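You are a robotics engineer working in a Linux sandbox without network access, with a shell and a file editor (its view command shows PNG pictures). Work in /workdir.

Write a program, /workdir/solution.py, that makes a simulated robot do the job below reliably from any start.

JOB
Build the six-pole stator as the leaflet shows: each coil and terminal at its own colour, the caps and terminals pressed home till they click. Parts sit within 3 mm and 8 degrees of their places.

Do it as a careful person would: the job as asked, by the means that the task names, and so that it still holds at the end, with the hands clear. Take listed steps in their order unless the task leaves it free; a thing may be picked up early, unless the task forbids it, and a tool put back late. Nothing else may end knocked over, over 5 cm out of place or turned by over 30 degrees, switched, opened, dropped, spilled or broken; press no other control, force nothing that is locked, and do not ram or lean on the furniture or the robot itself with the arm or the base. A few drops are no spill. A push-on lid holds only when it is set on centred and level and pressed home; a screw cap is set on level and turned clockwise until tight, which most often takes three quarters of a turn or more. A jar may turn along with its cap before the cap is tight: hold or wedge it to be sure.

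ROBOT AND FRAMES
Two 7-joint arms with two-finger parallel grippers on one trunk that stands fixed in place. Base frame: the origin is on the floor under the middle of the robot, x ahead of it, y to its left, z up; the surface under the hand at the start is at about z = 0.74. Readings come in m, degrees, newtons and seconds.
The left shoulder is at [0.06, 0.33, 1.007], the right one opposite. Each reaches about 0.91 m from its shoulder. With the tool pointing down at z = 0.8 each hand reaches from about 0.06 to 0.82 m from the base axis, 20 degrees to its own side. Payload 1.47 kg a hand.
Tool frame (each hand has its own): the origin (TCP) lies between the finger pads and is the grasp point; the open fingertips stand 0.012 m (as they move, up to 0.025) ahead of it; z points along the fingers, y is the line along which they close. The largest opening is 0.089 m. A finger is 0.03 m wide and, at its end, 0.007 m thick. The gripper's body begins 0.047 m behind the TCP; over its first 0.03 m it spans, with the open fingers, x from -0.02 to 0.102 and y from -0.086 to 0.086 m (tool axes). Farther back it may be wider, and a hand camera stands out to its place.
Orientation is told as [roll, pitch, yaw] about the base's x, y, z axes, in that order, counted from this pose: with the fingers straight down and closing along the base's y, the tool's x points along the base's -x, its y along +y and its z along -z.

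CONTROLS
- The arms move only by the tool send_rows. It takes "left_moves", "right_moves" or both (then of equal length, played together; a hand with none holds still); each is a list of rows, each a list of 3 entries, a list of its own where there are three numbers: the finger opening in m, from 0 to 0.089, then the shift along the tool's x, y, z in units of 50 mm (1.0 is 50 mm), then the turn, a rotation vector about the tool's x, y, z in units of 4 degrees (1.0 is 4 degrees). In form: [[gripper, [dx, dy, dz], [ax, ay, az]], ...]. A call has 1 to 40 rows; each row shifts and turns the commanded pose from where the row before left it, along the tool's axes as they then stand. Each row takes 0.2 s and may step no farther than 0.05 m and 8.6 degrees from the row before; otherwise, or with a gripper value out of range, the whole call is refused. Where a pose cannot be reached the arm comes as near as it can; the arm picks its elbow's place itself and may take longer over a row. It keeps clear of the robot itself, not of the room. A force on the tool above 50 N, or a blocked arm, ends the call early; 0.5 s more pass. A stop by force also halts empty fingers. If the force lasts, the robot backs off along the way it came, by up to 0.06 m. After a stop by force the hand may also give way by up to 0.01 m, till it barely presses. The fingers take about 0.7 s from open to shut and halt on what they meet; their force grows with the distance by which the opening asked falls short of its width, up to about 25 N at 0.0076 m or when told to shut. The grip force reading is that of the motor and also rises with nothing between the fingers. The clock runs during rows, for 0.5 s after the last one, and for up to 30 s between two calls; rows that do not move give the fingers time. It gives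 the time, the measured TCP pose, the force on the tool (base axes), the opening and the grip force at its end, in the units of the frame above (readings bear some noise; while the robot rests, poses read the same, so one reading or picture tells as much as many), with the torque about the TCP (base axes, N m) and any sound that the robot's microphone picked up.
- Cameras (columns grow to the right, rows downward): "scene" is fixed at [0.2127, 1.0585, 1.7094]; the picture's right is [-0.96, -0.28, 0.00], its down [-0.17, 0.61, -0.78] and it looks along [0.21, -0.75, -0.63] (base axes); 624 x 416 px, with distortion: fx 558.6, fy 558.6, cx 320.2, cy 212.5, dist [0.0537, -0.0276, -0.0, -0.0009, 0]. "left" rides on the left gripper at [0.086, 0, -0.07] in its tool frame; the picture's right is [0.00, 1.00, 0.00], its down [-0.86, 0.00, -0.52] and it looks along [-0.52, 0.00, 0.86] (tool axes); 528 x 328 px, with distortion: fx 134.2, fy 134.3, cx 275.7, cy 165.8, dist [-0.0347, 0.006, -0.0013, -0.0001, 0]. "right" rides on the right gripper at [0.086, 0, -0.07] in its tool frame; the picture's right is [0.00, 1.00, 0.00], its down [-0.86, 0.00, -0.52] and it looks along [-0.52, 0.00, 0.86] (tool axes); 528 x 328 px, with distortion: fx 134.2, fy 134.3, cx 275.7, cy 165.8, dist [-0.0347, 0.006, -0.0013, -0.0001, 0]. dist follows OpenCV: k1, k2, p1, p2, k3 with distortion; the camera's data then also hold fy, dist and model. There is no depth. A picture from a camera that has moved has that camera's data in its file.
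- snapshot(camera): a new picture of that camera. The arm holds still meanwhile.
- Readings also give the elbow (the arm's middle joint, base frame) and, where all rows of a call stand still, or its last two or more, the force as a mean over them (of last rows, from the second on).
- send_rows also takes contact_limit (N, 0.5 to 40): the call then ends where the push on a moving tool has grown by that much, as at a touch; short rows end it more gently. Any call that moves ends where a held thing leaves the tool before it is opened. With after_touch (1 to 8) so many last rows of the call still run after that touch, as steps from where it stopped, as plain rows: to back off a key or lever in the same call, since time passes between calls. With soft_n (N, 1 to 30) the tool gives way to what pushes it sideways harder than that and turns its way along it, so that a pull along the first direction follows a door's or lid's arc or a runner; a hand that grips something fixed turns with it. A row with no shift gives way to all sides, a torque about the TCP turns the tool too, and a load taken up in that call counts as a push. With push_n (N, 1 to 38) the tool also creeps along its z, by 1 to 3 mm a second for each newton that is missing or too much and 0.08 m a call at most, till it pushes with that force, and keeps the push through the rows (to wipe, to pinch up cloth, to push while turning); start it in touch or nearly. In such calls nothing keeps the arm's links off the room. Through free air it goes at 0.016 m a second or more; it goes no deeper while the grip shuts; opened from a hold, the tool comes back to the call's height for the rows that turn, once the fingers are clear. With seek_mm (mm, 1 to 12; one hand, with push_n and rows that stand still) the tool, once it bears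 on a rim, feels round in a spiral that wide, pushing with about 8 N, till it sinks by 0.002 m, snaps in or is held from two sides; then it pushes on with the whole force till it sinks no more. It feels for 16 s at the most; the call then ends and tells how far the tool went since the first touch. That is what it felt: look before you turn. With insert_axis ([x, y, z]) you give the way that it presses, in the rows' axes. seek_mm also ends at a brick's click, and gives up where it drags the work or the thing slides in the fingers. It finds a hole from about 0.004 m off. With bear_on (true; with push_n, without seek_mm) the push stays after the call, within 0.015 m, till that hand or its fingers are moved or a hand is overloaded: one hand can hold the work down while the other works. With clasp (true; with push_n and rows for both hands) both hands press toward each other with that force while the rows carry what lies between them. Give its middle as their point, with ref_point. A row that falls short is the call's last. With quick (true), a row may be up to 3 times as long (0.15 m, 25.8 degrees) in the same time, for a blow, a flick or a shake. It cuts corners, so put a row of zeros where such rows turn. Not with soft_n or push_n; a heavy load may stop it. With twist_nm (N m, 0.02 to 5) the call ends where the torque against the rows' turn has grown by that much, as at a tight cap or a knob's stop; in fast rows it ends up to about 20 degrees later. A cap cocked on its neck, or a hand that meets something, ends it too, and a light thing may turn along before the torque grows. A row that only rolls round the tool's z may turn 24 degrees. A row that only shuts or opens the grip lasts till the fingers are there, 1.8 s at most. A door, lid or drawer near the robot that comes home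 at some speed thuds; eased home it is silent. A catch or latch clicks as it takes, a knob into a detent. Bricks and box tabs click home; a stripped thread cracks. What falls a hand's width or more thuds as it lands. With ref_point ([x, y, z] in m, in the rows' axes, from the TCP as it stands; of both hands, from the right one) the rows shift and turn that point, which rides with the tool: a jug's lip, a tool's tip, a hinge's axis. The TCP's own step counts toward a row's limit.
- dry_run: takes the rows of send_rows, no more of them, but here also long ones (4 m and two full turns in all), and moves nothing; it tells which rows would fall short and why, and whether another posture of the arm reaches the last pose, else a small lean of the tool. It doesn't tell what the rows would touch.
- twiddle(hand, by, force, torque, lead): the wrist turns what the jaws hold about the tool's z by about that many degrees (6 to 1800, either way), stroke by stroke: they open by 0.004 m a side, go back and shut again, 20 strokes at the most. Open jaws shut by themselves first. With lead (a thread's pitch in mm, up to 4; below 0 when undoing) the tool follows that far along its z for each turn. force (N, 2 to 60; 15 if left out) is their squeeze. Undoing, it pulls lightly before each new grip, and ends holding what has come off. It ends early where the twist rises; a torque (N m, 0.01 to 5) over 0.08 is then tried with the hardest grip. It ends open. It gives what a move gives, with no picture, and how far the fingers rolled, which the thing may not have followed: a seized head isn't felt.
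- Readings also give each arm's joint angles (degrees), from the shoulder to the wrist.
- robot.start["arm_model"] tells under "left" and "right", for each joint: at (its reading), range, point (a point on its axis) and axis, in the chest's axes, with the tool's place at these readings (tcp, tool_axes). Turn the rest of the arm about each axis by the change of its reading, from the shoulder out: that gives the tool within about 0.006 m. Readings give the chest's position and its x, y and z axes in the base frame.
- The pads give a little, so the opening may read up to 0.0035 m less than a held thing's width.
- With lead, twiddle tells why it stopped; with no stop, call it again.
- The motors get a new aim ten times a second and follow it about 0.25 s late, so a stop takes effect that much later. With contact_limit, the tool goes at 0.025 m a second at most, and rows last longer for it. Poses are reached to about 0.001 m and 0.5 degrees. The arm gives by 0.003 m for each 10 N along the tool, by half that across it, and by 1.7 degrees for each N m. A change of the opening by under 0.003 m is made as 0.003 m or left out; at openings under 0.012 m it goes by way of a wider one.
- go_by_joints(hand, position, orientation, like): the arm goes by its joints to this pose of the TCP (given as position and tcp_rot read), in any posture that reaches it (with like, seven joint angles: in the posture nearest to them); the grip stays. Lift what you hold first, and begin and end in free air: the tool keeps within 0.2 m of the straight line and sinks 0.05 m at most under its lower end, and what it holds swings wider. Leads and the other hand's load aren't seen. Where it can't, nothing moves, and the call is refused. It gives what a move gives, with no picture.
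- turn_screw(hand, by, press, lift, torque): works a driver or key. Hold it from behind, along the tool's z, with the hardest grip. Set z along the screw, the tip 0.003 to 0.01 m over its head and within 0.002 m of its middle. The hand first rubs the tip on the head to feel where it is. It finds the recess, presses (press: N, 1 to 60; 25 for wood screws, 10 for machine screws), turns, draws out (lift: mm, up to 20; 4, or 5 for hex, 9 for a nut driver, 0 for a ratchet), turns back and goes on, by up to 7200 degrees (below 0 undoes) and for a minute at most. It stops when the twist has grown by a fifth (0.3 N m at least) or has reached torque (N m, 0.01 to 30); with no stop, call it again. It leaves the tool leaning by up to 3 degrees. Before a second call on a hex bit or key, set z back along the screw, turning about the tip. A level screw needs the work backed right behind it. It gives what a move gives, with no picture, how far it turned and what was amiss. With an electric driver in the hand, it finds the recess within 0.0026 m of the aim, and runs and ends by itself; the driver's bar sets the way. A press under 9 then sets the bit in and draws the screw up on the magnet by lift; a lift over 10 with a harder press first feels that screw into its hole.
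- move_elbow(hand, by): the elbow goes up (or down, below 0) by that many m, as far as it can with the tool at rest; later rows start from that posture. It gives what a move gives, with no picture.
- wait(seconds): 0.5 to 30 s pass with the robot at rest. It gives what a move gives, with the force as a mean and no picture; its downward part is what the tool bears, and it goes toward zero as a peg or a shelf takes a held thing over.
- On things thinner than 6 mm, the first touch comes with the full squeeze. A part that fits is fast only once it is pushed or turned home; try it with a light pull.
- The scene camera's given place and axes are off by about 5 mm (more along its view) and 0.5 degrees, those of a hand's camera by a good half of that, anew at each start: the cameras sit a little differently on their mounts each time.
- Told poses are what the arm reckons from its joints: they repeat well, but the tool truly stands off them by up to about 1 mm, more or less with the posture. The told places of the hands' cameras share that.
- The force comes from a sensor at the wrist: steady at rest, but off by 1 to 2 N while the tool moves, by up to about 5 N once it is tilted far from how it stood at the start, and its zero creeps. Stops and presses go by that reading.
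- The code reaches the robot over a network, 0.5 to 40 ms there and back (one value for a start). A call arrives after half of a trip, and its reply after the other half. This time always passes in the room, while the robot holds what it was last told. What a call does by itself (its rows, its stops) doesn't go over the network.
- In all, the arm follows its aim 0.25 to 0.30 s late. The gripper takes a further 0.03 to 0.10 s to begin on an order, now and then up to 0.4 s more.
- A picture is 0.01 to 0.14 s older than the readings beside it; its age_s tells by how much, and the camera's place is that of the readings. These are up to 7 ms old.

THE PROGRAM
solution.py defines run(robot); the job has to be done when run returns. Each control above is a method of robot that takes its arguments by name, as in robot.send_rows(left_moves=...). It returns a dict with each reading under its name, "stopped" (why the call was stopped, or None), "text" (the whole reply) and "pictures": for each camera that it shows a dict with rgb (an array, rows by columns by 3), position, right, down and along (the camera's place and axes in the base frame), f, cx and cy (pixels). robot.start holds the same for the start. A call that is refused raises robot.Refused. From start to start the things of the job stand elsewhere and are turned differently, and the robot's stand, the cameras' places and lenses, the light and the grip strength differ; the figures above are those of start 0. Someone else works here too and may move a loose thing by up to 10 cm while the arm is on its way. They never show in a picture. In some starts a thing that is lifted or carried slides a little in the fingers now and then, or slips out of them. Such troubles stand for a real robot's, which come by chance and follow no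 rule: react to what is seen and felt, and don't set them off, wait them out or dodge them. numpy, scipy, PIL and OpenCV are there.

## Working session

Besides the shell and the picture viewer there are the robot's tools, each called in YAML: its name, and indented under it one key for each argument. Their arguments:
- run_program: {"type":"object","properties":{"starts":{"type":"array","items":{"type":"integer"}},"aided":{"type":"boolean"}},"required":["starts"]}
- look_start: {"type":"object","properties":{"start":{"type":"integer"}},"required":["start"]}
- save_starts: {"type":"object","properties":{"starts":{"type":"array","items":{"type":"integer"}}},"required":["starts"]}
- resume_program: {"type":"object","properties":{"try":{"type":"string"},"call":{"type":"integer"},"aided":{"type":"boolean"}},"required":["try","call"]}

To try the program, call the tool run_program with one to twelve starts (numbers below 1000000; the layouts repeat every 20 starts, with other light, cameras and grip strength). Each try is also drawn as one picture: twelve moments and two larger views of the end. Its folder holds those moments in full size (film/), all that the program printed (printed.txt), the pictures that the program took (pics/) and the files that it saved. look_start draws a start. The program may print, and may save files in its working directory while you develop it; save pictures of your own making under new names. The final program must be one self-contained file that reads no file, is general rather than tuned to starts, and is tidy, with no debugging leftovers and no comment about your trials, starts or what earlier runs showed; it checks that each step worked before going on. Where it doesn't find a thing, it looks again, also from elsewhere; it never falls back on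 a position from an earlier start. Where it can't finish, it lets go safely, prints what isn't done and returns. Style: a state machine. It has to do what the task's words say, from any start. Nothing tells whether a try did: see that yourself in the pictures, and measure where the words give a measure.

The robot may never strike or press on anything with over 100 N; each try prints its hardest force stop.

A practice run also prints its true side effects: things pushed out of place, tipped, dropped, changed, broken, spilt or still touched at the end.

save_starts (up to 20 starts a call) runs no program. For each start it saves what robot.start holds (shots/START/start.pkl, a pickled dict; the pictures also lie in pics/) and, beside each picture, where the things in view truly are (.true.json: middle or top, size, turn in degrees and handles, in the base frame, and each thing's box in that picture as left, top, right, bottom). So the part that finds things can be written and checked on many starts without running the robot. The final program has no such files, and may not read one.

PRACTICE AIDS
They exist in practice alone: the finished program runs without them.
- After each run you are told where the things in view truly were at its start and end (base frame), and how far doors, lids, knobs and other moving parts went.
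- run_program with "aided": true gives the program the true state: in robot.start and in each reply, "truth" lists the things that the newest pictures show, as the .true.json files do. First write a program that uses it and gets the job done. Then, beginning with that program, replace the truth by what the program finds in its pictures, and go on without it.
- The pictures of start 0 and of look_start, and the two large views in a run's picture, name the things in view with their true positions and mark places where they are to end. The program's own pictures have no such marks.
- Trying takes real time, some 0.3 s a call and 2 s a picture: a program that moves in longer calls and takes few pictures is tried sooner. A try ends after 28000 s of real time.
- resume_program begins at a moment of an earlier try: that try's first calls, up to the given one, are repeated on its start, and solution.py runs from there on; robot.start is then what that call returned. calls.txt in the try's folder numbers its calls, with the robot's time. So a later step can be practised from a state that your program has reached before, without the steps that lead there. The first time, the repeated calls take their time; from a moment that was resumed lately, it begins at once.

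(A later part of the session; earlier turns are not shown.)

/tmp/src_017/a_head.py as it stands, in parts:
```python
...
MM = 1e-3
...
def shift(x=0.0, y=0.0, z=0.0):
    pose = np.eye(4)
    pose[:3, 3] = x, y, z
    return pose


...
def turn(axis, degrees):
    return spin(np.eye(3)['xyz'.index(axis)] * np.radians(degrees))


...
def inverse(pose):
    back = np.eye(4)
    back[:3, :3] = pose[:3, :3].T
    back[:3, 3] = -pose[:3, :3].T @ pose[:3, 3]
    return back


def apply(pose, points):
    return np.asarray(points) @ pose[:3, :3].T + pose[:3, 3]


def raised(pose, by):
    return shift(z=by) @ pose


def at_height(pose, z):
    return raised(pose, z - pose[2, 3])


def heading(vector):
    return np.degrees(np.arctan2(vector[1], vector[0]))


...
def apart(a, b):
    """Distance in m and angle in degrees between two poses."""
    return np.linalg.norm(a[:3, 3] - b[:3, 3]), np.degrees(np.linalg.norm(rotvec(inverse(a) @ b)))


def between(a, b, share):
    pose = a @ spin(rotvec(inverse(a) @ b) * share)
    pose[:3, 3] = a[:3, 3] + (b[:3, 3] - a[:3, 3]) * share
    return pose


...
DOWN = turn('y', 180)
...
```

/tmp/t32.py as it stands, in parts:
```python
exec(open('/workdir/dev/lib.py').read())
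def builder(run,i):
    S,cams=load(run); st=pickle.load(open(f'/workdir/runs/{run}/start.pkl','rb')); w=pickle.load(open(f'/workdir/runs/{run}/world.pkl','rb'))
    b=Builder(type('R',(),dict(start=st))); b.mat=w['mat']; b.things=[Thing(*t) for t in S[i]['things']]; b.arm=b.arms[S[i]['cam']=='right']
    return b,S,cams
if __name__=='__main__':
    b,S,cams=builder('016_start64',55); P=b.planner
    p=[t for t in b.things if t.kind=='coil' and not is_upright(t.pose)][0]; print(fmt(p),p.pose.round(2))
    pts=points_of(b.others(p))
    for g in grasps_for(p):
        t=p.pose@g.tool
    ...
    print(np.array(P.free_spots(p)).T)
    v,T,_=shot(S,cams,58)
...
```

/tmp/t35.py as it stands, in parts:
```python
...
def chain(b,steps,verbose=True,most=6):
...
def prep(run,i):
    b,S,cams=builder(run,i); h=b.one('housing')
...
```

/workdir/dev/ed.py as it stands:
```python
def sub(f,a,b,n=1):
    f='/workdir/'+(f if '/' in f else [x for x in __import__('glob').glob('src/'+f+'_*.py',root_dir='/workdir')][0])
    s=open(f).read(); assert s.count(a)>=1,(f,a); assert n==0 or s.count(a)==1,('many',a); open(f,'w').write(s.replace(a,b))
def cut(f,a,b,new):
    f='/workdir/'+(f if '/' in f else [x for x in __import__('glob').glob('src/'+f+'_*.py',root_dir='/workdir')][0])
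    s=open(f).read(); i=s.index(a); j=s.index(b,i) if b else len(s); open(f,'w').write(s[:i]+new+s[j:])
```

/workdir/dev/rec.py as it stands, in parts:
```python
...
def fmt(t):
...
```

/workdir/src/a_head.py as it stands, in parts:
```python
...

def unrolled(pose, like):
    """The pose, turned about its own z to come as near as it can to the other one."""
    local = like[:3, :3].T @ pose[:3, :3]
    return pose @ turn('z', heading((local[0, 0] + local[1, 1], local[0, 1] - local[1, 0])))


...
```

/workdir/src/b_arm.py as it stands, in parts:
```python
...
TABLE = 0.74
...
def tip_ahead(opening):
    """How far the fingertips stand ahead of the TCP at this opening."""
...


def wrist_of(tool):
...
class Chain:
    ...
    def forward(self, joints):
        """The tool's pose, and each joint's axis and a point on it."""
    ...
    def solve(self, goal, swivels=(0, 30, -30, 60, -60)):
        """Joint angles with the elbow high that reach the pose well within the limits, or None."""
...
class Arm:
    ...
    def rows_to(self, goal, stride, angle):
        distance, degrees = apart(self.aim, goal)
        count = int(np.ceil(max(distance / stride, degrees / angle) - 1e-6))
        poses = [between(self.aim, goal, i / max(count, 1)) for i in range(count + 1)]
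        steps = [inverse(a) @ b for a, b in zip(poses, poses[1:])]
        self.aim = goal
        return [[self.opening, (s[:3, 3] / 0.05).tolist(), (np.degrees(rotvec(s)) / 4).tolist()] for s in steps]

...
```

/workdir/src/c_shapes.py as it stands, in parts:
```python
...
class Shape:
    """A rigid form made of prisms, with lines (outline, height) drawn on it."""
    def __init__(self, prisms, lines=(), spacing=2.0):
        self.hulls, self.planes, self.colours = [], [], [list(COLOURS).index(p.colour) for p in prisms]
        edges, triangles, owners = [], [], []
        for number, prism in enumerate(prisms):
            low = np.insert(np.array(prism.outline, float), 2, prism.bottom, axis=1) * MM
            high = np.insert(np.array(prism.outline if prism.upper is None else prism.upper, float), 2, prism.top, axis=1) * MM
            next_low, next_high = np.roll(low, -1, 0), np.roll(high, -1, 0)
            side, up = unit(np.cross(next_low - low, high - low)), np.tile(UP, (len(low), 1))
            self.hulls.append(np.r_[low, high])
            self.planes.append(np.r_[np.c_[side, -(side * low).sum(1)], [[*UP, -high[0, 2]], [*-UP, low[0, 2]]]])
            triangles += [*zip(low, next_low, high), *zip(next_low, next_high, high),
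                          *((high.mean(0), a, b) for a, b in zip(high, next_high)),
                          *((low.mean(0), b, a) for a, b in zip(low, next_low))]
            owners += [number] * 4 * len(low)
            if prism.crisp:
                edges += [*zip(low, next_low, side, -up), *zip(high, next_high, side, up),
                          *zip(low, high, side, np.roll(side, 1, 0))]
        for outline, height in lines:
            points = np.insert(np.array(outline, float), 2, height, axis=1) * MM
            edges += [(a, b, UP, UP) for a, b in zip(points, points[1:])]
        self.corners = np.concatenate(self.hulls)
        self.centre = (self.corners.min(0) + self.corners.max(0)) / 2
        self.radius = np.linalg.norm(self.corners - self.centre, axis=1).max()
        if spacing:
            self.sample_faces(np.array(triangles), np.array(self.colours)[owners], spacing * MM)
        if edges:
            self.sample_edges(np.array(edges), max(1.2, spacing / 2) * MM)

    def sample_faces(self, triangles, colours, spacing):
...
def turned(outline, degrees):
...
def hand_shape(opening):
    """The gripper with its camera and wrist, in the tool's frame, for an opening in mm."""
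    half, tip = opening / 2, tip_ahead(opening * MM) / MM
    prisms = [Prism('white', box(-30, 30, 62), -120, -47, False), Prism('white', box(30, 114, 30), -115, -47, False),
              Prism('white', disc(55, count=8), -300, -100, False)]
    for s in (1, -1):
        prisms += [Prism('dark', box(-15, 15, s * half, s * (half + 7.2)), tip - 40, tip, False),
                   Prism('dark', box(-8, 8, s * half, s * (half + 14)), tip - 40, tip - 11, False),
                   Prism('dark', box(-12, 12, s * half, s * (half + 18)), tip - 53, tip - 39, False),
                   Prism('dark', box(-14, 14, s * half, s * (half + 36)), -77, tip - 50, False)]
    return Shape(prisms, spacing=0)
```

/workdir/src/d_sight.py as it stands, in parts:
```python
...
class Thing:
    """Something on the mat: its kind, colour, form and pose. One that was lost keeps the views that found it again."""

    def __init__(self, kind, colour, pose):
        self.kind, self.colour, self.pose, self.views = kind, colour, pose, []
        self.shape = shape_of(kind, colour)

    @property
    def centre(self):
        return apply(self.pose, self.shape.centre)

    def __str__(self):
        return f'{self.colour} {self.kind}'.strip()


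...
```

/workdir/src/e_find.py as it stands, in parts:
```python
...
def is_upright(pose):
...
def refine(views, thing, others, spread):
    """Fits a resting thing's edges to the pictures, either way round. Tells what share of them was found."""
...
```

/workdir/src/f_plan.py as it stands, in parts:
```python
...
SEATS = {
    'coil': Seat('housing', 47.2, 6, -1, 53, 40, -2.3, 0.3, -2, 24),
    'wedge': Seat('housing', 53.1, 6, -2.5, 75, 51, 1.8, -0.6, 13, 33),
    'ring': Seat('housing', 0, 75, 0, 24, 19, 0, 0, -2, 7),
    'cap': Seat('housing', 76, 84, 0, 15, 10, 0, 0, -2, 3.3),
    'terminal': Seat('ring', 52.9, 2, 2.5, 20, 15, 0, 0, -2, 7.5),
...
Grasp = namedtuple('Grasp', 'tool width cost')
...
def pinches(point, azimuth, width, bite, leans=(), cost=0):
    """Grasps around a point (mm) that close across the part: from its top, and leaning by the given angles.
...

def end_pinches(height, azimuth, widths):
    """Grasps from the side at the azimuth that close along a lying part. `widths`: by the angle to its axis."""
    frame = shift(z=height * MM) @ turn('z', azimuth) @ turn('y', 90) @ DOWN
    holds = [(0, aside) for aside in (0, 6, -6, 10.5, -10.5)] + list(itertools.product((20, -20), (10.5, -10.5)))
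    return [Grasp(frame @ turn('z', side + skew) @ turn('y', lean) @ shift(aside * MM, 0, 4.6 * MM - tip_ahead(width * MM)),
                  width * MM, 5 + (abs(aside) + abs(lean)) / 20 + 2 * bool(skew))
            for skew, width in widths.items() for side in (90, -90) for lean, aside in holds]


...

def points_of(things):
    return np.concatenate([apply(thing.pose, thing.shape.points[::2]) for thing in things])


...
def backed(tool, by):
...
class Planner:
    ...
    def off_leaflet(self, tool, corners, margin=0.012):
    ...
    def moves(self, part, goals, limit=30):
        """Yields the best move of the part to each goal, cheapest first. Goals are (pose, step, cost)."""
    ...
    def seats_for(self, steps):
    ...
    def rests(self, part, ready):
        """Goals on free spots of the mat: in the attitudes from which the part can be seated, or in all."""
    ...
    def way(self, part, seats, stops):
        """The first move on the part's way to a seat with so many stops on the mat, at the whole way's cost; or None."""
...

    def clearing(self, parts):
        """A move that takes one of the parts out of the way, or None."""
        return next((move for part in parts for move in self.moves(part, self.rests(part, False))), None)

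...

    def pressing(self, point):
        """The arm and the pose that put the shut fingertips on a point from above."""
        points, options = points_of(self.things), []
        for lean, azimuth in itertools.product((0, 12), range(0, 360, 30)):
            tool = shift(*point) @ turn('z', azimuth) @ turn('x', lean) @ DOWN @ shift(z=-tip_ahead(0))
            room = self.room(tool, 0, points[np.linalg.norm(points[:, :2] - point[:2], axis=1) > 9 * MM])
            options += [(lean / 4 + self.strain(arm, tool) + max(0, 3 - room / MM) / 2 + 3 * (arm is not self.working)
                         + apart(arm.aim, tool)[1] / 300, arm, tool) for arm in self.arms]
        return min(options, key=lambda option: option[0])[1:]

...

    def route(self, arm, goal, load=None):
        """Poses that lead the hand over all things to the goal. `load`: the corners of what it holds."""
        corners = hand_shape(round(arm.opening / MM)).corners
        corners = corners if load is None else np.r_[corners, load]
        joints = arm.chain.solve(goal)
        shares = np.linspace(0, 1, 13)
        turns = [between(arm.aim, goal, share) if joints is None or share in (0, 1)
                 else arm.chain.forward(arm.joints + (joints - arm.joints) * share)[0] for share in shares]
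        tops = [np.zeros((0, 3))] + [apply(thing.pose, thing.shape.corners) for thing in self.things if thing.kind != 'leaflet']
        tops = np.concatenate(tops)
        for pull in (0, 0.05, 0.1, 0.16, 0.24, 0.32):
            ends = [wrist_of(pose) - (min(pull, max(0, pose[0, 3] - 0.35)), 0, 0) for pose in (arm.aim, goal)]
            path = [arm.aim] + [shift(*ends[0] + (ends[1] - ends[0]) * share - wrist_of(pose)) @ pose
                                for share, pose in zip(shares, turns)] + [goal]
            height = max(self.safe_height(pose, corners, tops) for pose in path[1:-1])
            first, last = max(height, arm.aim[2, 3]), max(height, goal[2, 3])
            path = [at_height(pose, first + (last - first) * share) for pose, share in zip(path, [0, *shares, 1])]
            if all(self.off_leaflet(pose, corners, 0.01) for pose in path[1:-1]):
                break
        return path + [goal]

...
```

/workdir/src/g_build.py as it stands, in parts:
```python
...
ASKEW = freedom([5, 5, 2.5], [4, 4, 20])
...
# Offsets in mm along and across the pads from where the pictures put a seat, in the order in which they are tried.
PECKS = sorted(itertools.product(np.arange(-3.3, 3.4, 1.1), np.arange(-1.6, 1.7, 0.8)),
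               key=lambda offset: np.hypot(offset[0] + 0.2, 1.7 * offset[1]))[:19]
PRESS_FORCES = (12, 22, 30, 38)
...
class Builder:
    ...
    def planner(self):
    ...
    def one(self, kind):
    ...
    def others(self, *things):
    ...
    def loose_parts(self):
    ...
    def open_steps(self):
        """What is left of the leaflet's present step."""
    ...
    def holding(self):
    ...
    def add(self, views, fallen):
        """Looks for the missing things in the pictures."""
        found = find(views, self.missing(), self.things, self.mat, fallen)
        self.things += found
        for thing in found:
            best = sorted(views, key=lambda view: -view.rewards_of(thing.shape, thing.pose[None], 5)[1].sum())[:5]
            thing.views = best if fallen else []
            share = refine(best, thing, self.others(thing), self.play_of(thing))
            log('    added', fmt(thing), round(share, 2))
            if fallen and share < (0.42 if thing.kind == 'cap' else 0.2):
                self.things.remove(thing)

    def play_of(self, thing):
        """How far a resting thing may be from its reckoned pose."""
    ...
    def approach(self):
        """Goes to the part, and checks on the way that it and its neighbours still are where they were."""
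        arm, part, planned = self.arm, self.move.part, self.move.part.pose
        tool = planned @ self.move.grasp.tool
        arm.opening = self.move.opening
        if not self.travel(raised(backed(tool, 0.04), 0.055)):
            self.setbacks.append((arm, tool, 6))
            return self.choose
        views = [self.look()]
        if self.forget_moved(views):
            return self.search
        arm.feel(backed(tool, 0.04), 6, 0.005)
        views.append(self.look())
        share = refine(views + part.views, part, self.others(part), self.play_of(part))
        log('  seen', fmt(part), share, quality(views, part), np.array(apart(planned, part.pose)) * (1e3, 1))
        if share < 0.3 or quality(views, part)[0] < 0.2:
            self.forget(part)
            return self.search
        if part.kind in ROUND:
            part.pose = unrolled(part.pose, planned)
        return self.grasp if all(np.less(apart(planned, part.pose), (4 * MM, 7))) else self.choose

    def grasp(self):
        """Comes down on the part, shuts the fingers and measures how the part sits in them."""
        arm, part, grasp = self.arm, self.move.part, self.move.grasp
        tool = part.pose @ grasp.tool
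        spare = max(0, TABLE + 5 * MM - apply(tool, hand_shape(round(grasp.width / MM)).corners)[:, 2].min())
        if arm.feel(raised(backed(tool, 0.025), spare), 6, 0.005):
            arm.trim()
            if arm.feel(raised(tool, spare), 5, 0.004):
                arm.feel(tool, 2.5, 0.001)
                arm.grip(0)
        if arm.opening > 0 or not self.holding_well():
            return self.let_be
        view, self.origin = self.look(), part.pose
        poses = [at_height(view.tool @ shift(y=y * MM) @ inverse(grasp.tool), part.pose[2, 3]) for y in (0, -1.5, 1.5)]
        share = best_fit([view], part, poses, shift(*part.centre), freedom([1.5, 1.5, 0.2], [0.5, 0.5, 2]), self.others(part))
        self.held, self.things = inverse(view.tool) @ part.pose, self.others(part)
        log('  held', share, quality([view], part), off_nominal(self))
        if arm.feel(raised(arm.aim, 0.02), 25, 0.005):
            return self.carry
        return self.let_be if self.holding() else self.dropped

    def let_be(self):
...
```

```bash
cd /workdir; python3 - <<'EOF'
exec(open('/workdir/dev/ed.py').read())
sub('c',"return Shape(prisms, spacing=0)","return Shape(prisms, spacing=18)")
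sub('c',"""        if spacing:
            self.sample_faces(np.array(triangles), np.array(self.colours)[owners], spacing * MM)
""","""        self.sample_faces(np.array(triangles), np.array(self.colours)[owners], spacing * MM)
""")
cut('f','    def route(',None,'''    def ground_under(self, points, margin):
        """The height of the highest thing within the margin of each point."""
        def cells(places):
            return tuple(np.clip((places[..., :2] + (0, 0.75)) // 0.005, 0, 299).astype(int).T)
        tops, heights = points_of([thing for thing in self.things if thing.kind != 'leaflet']), np.full((300, 300), TABLE)
        np.maximum.at(heights, cells(tops), tops[:, 2])
        size = 2 * round(margin / 0.005) + 1
        return cv2.dilate(heights, cv2.getStructuringElement(cv2.MORPH_ELLIPSE, (size, size)))[cells(points)].T

    def lifted(self, path, body, loaded):
        """The path at a safe height. A load goes low where it can, so that it wouldn't fall far."""
        points = np.array([apply(pose, body) for pose in path])
        ground = self.ground_under(points, 0.025) if loaded else np.maximum(self.ground_under(points, 0.06), TABLE + 0.07)
        needs = np.array([pose[2, 3] for pose in path]) + (ground + 0.016 - points[..., 2]).max(1)
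        lowest = np.linspace(path[0][2, 3], path[-1][2, 3], len(path))
        lowest[1:-1] *= not loaded
        needs = np.maximum(ndimage.maximum_filter1d(needs, 3), lowest)
        heights = np.minimum(np.maximum.accumulate(needs), np.maximum.accumulate(needs[::-1])[::-1])
        return [at_height(pose, height) for pose, height in zip(path, heights)]

    def route(self, arm, goal, load=None):
        """Poses that lead the hand over all things to the goal. `load`: the corners of what it holds."""
        hand = hand_shape(round(max(arm.opening, arm.width) / MM))
        body = np.concatenate([hand.corners, hand.points] + ([] if load is None else [load]))
        joints, shares = arm.chain.solve(goal), np.linspace(0, 1, 13)
        turns = [between(arm.aim, goal, share) if joints is None or share in (0, 1)
                 else arm.chain.forward(arm.joints + (joints - arm.joints) * share)[0] for share in shares]
        for pull in (0, 0.05, 0.1, 0.16, 0.24, 0.32):
            ends = [wrist_of(pose) - (min(pull, max(0, pose[0, 3] - 0.35)), 0, 0) for pose in (arm.aim, goal)]
            path = [arm.aim] + [shift(*ends[0] + (ends[1] - ends[0]) * share - wrist_of(pose)) @ pose
                                for share, pose in zip(shares, turns)] + [goal]
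            path = [arm.aim] + [pose for a, b in zip(path, path[1:]) for pose in steps_to(a, b, 0.03, 7.5)]
            path = self.lifted(path, body, load is not None)
            if all(self.off_leaflet(pose, body, 0.01) for pose in path[2:-2]):
                break
        return path + [goal]
''')
sub('a','''def unrolled(''','''def steps_to(start, goal, stride, angle):
    """Poses on the straight way to the goal, at most so many m and degrees apart."""
    distance, degrees = apart(start, goal)
    count = int(np.ceil(max(distance / stride, degrees / angle) - 1e-6))
    return [between(start, goal, (i + 1) / count) for i in range(count)]


def unrolled(''')
sub('b',"""        distance, degrees = apart(self.aim, goal)
        count = int(np.ceil(max(distance / stride, degrees / angle) - 1e-6))
        poses = [between(self.aim, goal, i / max(count, 1)) for i in range(count + 1)]
""","""        poses = [self.aim] + steps_to(self.aim, goal, stride, angle)
""")
sub('f',"""    return np.concatenate([apply(thing.pose, thing.shape.points[::2]) for thing in things])""","""    return np.concatenate([np.zeros((0, 3))] + [apply(thing.pose, thing.shape.points[::2]) for thing in things])""")
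# grasps
cut('f','def end_pinches(','def points_of(','''def end_pinches(part, height, widths):
    """Grasps that close along a lying part, in its line or level. `widths`: by the angle to its axis, seen from above."""
    azimuth, tilt = heading(part.pose[2, :2]), np.degrees(np.arccos(np.clip(part.pose[2, 2], -1, 1)))
    frames = [shift(z=height * MM) @ turn('z', azimuth) @ turn('y', angle) @ DOWN
              for angle in ((90, tilt) if 4 < abs(tilt - 90) < 25 else (90,))]
    holds = [(0, aside) for aside in (0, 6, -6, 10.5, -10.5)] + list(itertools.product((20, -20), (10.5, -10.5)))
    return [Grasp(frame @ turn('z', side + skew) @ turn('y', lean) @ shift(aside * MM, 0, 4.6 * MM - tip_ahead(width * MM)),
                  width * MM, 5 + (abs(aside) + abs(lean)) / 20 + 2 * bool(skew))
            for frame in frames for skew, width in widths.items() for side in (90, -90) for lean, aside in holds]


def bites(grasp, points):
    """Whether the pads reach past the widest place between them, so that the part isn't squeezed out."""
    local = apply(inverse(grasp.tool), points)
    across = local[(np.abs(local[:, 0]) < 0.014) & (local[:, 2] < tip_ahead(grasp.width) - 2 * MM), 1]
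    return len(across) > 0 and np.ptp(across) > grasp.width - 1.2 * MM


def grasps_for(part):
    """The ways to take a part as it lies. Azimuth 180 puts the hand's camera on the part's +x side."""
    kind, upright = part.kind, is_upright(part.pose)
    level, leans = heading(part.pose[2, :2]), (0, 15, 30, 45, 60, 90, 105, 120, 135, 150, 180)
    azimuths = range(0, 360, 30) if abs(part.pose[2, 2]) > 0.96 else (level, level + 180)
    if kind == 'ring':
        angles = (56, -56, 30, -30, 82, -82) if upright else (56, -56, 30, -30, 82, -82, 135, -135)
        return [grasp for angle in angles for side in (90, -90) for grasp in pinches(
            (*turned((50.7, 0), angle), 5), angle + side, 21, 4, (15,) if upright else leans[:4], abs(abs(angle) - 56) / 50)]
    if kind == 'cap':
        across = [grasp for azimuth in azimuths for grasp in pinches((0, 0, 9), azimuth, 15, 5.5, leans)]
        return across + end_pinches(part, 7.5, {0: 15, 30: 20.5, -30: 20.5, 60: 20.5, -60: 20.5})
    if kind == 'terminal':
        across = [grasp for azimuth in azimuths for grasp in pinches((0, 0, 25), azimuth, 14, 9 if upright else 5, leans)]
        return across + end_pinches(part, 18.5, {0: 37, 25: 36, -25: 36}) + end_pinches(part, 22, {60: 22, -60: 22})
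    if upright:
        faces = {'coil': ((180, 20, 0), (0, 20, 0.6), (90, 16, 1.5), (270, 16, 1.5)),
                 'wedge': ((180, 8, 0), (0, 8, 0.3), (90, 14, 1.5), (270, 14, 1.5))}[kind]
        point, bite = ((0, 0, 62), 6) if kind == 'coil' else ((1, 0, 61), 4)
        return [grasp for azimuth, width, cost in faces for grasp in pinches(point, azimuth, width, bite, (15, 30, 45), cost)]
    grasps, points = end_pinches(part, 34, {0: 68}), part.shape.points / MM
    for height, cost in {'coil': ((30, 1), (42, 1.5), (16, 2), (63, 4)), 'wedge': ((62, 1), (65, 1.5), (42, 3), (12, 3))}[kind]:
        for azimuth in (level, level + 180, 0, 90, 180, 270):
            across = turned(points[np.abs(points[:, 2] - height) < 6, :2], -azimuth)[:, 1]
            middle = turned((0, (across.min() + across.max()) / 2), azimuth)
            skew = abs(np.sin(np.radians(2 * azimuth)))
            grasps += pinches((*middle, height), azimuth, np.ptp(across), 5, leans, cost + skew)
    return [grasp for grasp in grasps if bites(grasp, part.shape.points)]


''')
cut('f','    def clearing(','    def pressing(','''    def clearing(self, thing, loose, reach):
        """A move that takes a loose part from within reach of the thing to farther away, or None."""
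        def distance(place):
            return np.linalg.norm((place - thing.centre)[:2])
        for part in sorted(loose, key=lambda part: distance(part.centre)):
            if part is not thing and distance(part.centre) < reach:
                goals = [goal for goal in self.rests(part, False) if distance(apply(goal[0], part.shape.centre)) > reach + 0.02]
                if move := next(self.moves(part, goals), None):
                    return move
        return None

    def plan(self, loose, steps):
        """The next move toward one of the steps, or None. What lies on the housing comes off it first."""
        housing, seats = self.one('housing'), self.seats_for(steps)
        parts = [part for part in loose if (part.kind, part.colour) == (steps[0].kind, steps[0].colour)]
        parts.sort(key=lambda part: np.linalg.norm(part.centre - housing.centre))
        move = self.clearing(housing, loose, 0.085)
        for stops in range(3):
            ways = [] if move else [way for part in parts if (way := self.way(part, seats, stops))]
            move = move or min(ways, key=lambda way: round(2 * way.cost), default=None)
        for part in parts:
            move = move or self.clearing(part, loose, 0.11)
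        return move

''')
sub('g',"""            thing.views = best if fallen else []
""","""            thing.views = best if fallen or self.play_of(thing) is ASKEW else []
""")
sub('g',"""        share = refine(views + part.views, part, self.others(part), self.play_of(part))
""","""        share = refine(views + part.views, part, self.others(part), self.play_of(part))
        part.views = part.views and (views + part.views)[:9]
""")
sub('d',"One that was lost keeps the views that found it again.","One that may lie anyhow keeps the views that show it.")
sub('g',"""        return self.let_be if self.holding() else self.dropped
""","""        if self.holding():
            return self.let_be
        self.setbacks.append((arm, tool, 2))
        return self.dropped
""")
sub('g',"""PECKS = sorted(itertools.product(np.arange(-3.3, 3.4, 1.1), np.arange(-1.6, 1.7, 0.8)),
               key=lambda offset: np.hypot(offset[0] + 0.2, 1.7 * offset[1]))[:19]""","""PECKS = sorted(itertools.product(np.arange(-3.7, 3, 1.1), np.arange(-1.6, 1.7, 0.8)),
               key=lambda offset: np.hypot(offset[0] + 0.35, 1.7 * offset[1]))[:19]""")
EOF
cat > /tmp/t39.py <<'EOF'
exec(open('/tmp/t35.py').read().split("if __name__")[0])
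for run,i in (('019_start125',140),('019_start120',16),('019_start128',60),('019_start130',90)):
    b=prep(run,i); m=b.planner.plan(b.loose_parts(),b.open_steps()); arm=m.arm; tool=m.part.pose@m.grasp.tool
    t0=time.time(); p0=b.planner.route(arm,raised(backed(tool,.04),.055)); print('empty',len(p0),[round(p[2,3]*1e3) for p in p0[::3]],round(time.time()-t0,2))
    arm.aim=raised(tool,.02); arm.joints=arm.chain.solve(arm.aim); arm.opening=0; arm.width=m.grasp.width; held=inverse(m.grasp.tool); b.things=b.others(m.part)
    load=apply(held,m.part.shape.corners); path=b.planner.route(arm,raised(m.goal@m.grasp.tool,SEATS[m.part.kind].hover*MM if m.step else .015),load)
    print(m.part,len(path),[round(apply(p,load)[:,2].min()*1e3-740) for p in path]); print('  ',[tuple((apply(p,load).mean(0)[:2]*1e3).round().astype(int).tolist()) for p in path[::4]])
b=prep('019_start128',81); print(chain(b,b.open_steps()))
b=prep('019_start127',99); print(chain(b,b.open_steps()))
b=prep('019_start127',114); print([fmt(t) for t in b.loose_parts()]); print(chain(b,b.open_steps()))
EOF
python3 /tmp/t39.py; timeout 500 python3 /tmp/t35.py | cut -c1-170
```

```text
coL w20 z62 0>0 SEAT c0.0  (0s)
coL w68 z34 0>2 ly c15.8 | coL w37 z30 30>60 up c6.8 | coL w20 z62 0>0 SEAT c0.0  (5s)
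coil 3 gap 9 coL w68 z34 0>0 ly c16.2 | coL w34 z35 45>45 up c6.6 | coL w20 z62 0>0 SEAT c0.0  (7s)
coil 0 gap 27 coL w34 z30 30>60 up c6.9 | coL w20 z62 0>0 SEAT c0.0  (1s)
coil 5 gap 24 coL w42 z29 60>30 up c6.3 | coL w20 z62 0>0 SEAT c0.0  (1s)
coil 1 gap 17 coL w42 z29 60>30 up c6.3 | coL w20 z62 0>0 SEAT c0.0  (1s)
coil 5 gap 0 coL w42 z30 30>30 ly c18.5 | coL w42 z34 45>45 up c8.4 | coL w20 z62 0>0 SEAT c0.0  (5s)
coil 1 gap 19 coL w68 z34 0>0 ly c17.4 | coL w42 z34 45>45 up c8.4 | coL w20 z62 0>0 SEAT c0.0  (7s)
coil 4 gap 10 coL w37 z53 0>0 ly c16.9 | coL w37 z35 45>45 up c6.6 | coL w20 z62 0>0 SEAT c0.0  (7s)
coil 4 gap 13 coL w37 z21 30>30 ly c15.2 | coL w37 z25 60>30 up c5.8 | coL w20 z62 0>0 SEAT c0.0  (5s)
coil 4 gap 21 coL w37 z21 30>30 ly c17.8 | coL w37 z21 30>60 up c8.4 | coL w20 z62 0>0 SEAT c0.0  (6s)
coil 2 gap 16 coL w37 z42 45>45 up c6.3 | coL w20 z62 0>0 SEAT c0.0  (1s)
coil 4 gap 9 coL w37 z30 0>0 ly c16.1 | coL w37 z35 45>45 up c6.6 | coL w20 z62 0>0 SEAT c0.0  (5s)
coil 5 gap 12 coL w42 z42 45>45 up c7.7 | coL w20 z62 0>0 SEAT c0.0  (1s)
coil 4 gap 2 coL w37 z19 0>0 ly c16.4 | coL w37 z35 45>45 up c6.6 | coL w20 z62 0>0 SEAT c0.0  (7s)
coil 1 gap 19 coL w42 z30 30>60 up c9.4 | coL w20 z62 0>0 SEAT c0.0  (1s)
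wedge 2 gap 32 weL w68 z34 0>0 ly c16.4 | weL w15 z58 45>45 up c7.4 | weL w8 z62 0>0 SEAT c0.0  (5s)
wedge 0 gap 3 weL w68 z34 0>0 ly c15.7 | weL w8 z61 60>30 up c6.1 | weL w8 z62 0>0 SEAT c0.0  (3s)
wedge 0 gap 25 weL w68 z34 0>0 ly c16.1 | weL w8 z61 60>30 up c6.7 | weL w8 z62 0>0 SEAT c0.0  (6s)
wedge 1 gap 8 weL w68 z34 0>0 ly c19.0 | weL w16 z56 30>60 up c8.5 | weL w8 z62 0>0 SEAT c0.0  (4s)
wedge 2 gap 19 weL w68 z34 0>0 ly c16.1 | weL w15 z58 60>30 up c6.5 | weL w8 z62 0>0 SEAT c0.0  (4s)
wedge 1 gap 26 weL w68 z34 0>0 ly c16.9 | weL w16 z55 45>45 up c7.9 | weL w8 z62 0>0 SEAT c0.0  (3s)
wedge 0 gap 37 weL w68 z34 0>0 ly c16.1 | weL w8 z61 60>30 up c6.5 | weL w8 z62 0>0 SEAT c0.0  (3s)
wedge 0 gap 54 weL w68 z34 0>0 ly c15.1 | weL w8 z61 60>30 up c6.1 | weL w8 z62 0>0 SEAT c0.0  (3s)
wedge 0 gap 34 weL w68 z34 0>0 ly c16.1 | weL w8 z61 60>30 up c6.7 | weL w8 z62 0>0 SEAT c0.0  (6s)
wedge 1 gap 25 weL w68 z34 0>0 ly c19.5 | weL w16 z56 30>60 up c8.5 | weL w8 z62 0>0 SEAT c0.0  (4s)
wedge 2 gap 5 weL w68 z34 0>0 ly c17.2 | weL w15 z58 60>30 up c6.5 | weL w8 z62 0>0 SEAT c0.0  (3s)
wedge 1 gap 11 weR w16 z58 60>30 up c8.5 | weR w8 z62 0>0 SEAT c0.6  (1s)
wedge 1 gap 14 weL w68 z34 0>0 ly c19.2 | weL w24 z35 45>45 up c9.7 | weL w8 z62 0>0 SEAT c0.0  (5s)
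wedge 0 gap 13 weR w8 z61 60>30 up c7.2 | weR w8 z62 0>0 SEAT c0.0  (1s)Traceback (most recent call last):
  File "/tmp/t39.py", line 1, in <module>
    exec(open('/tmp/t35.py').read().split("if __name__")[0])
    ~~~~^^^^^^^^^^^^^^^^^^^^^^^^^^^^^^^^^^^^^^^^^^^^^^^^^^^^
  File "<string>", line 1
    exec(open('/tmp/t32.py').read().split("
                                          ^
SyntaxError: unterminated string literal (detected at line 1)
```

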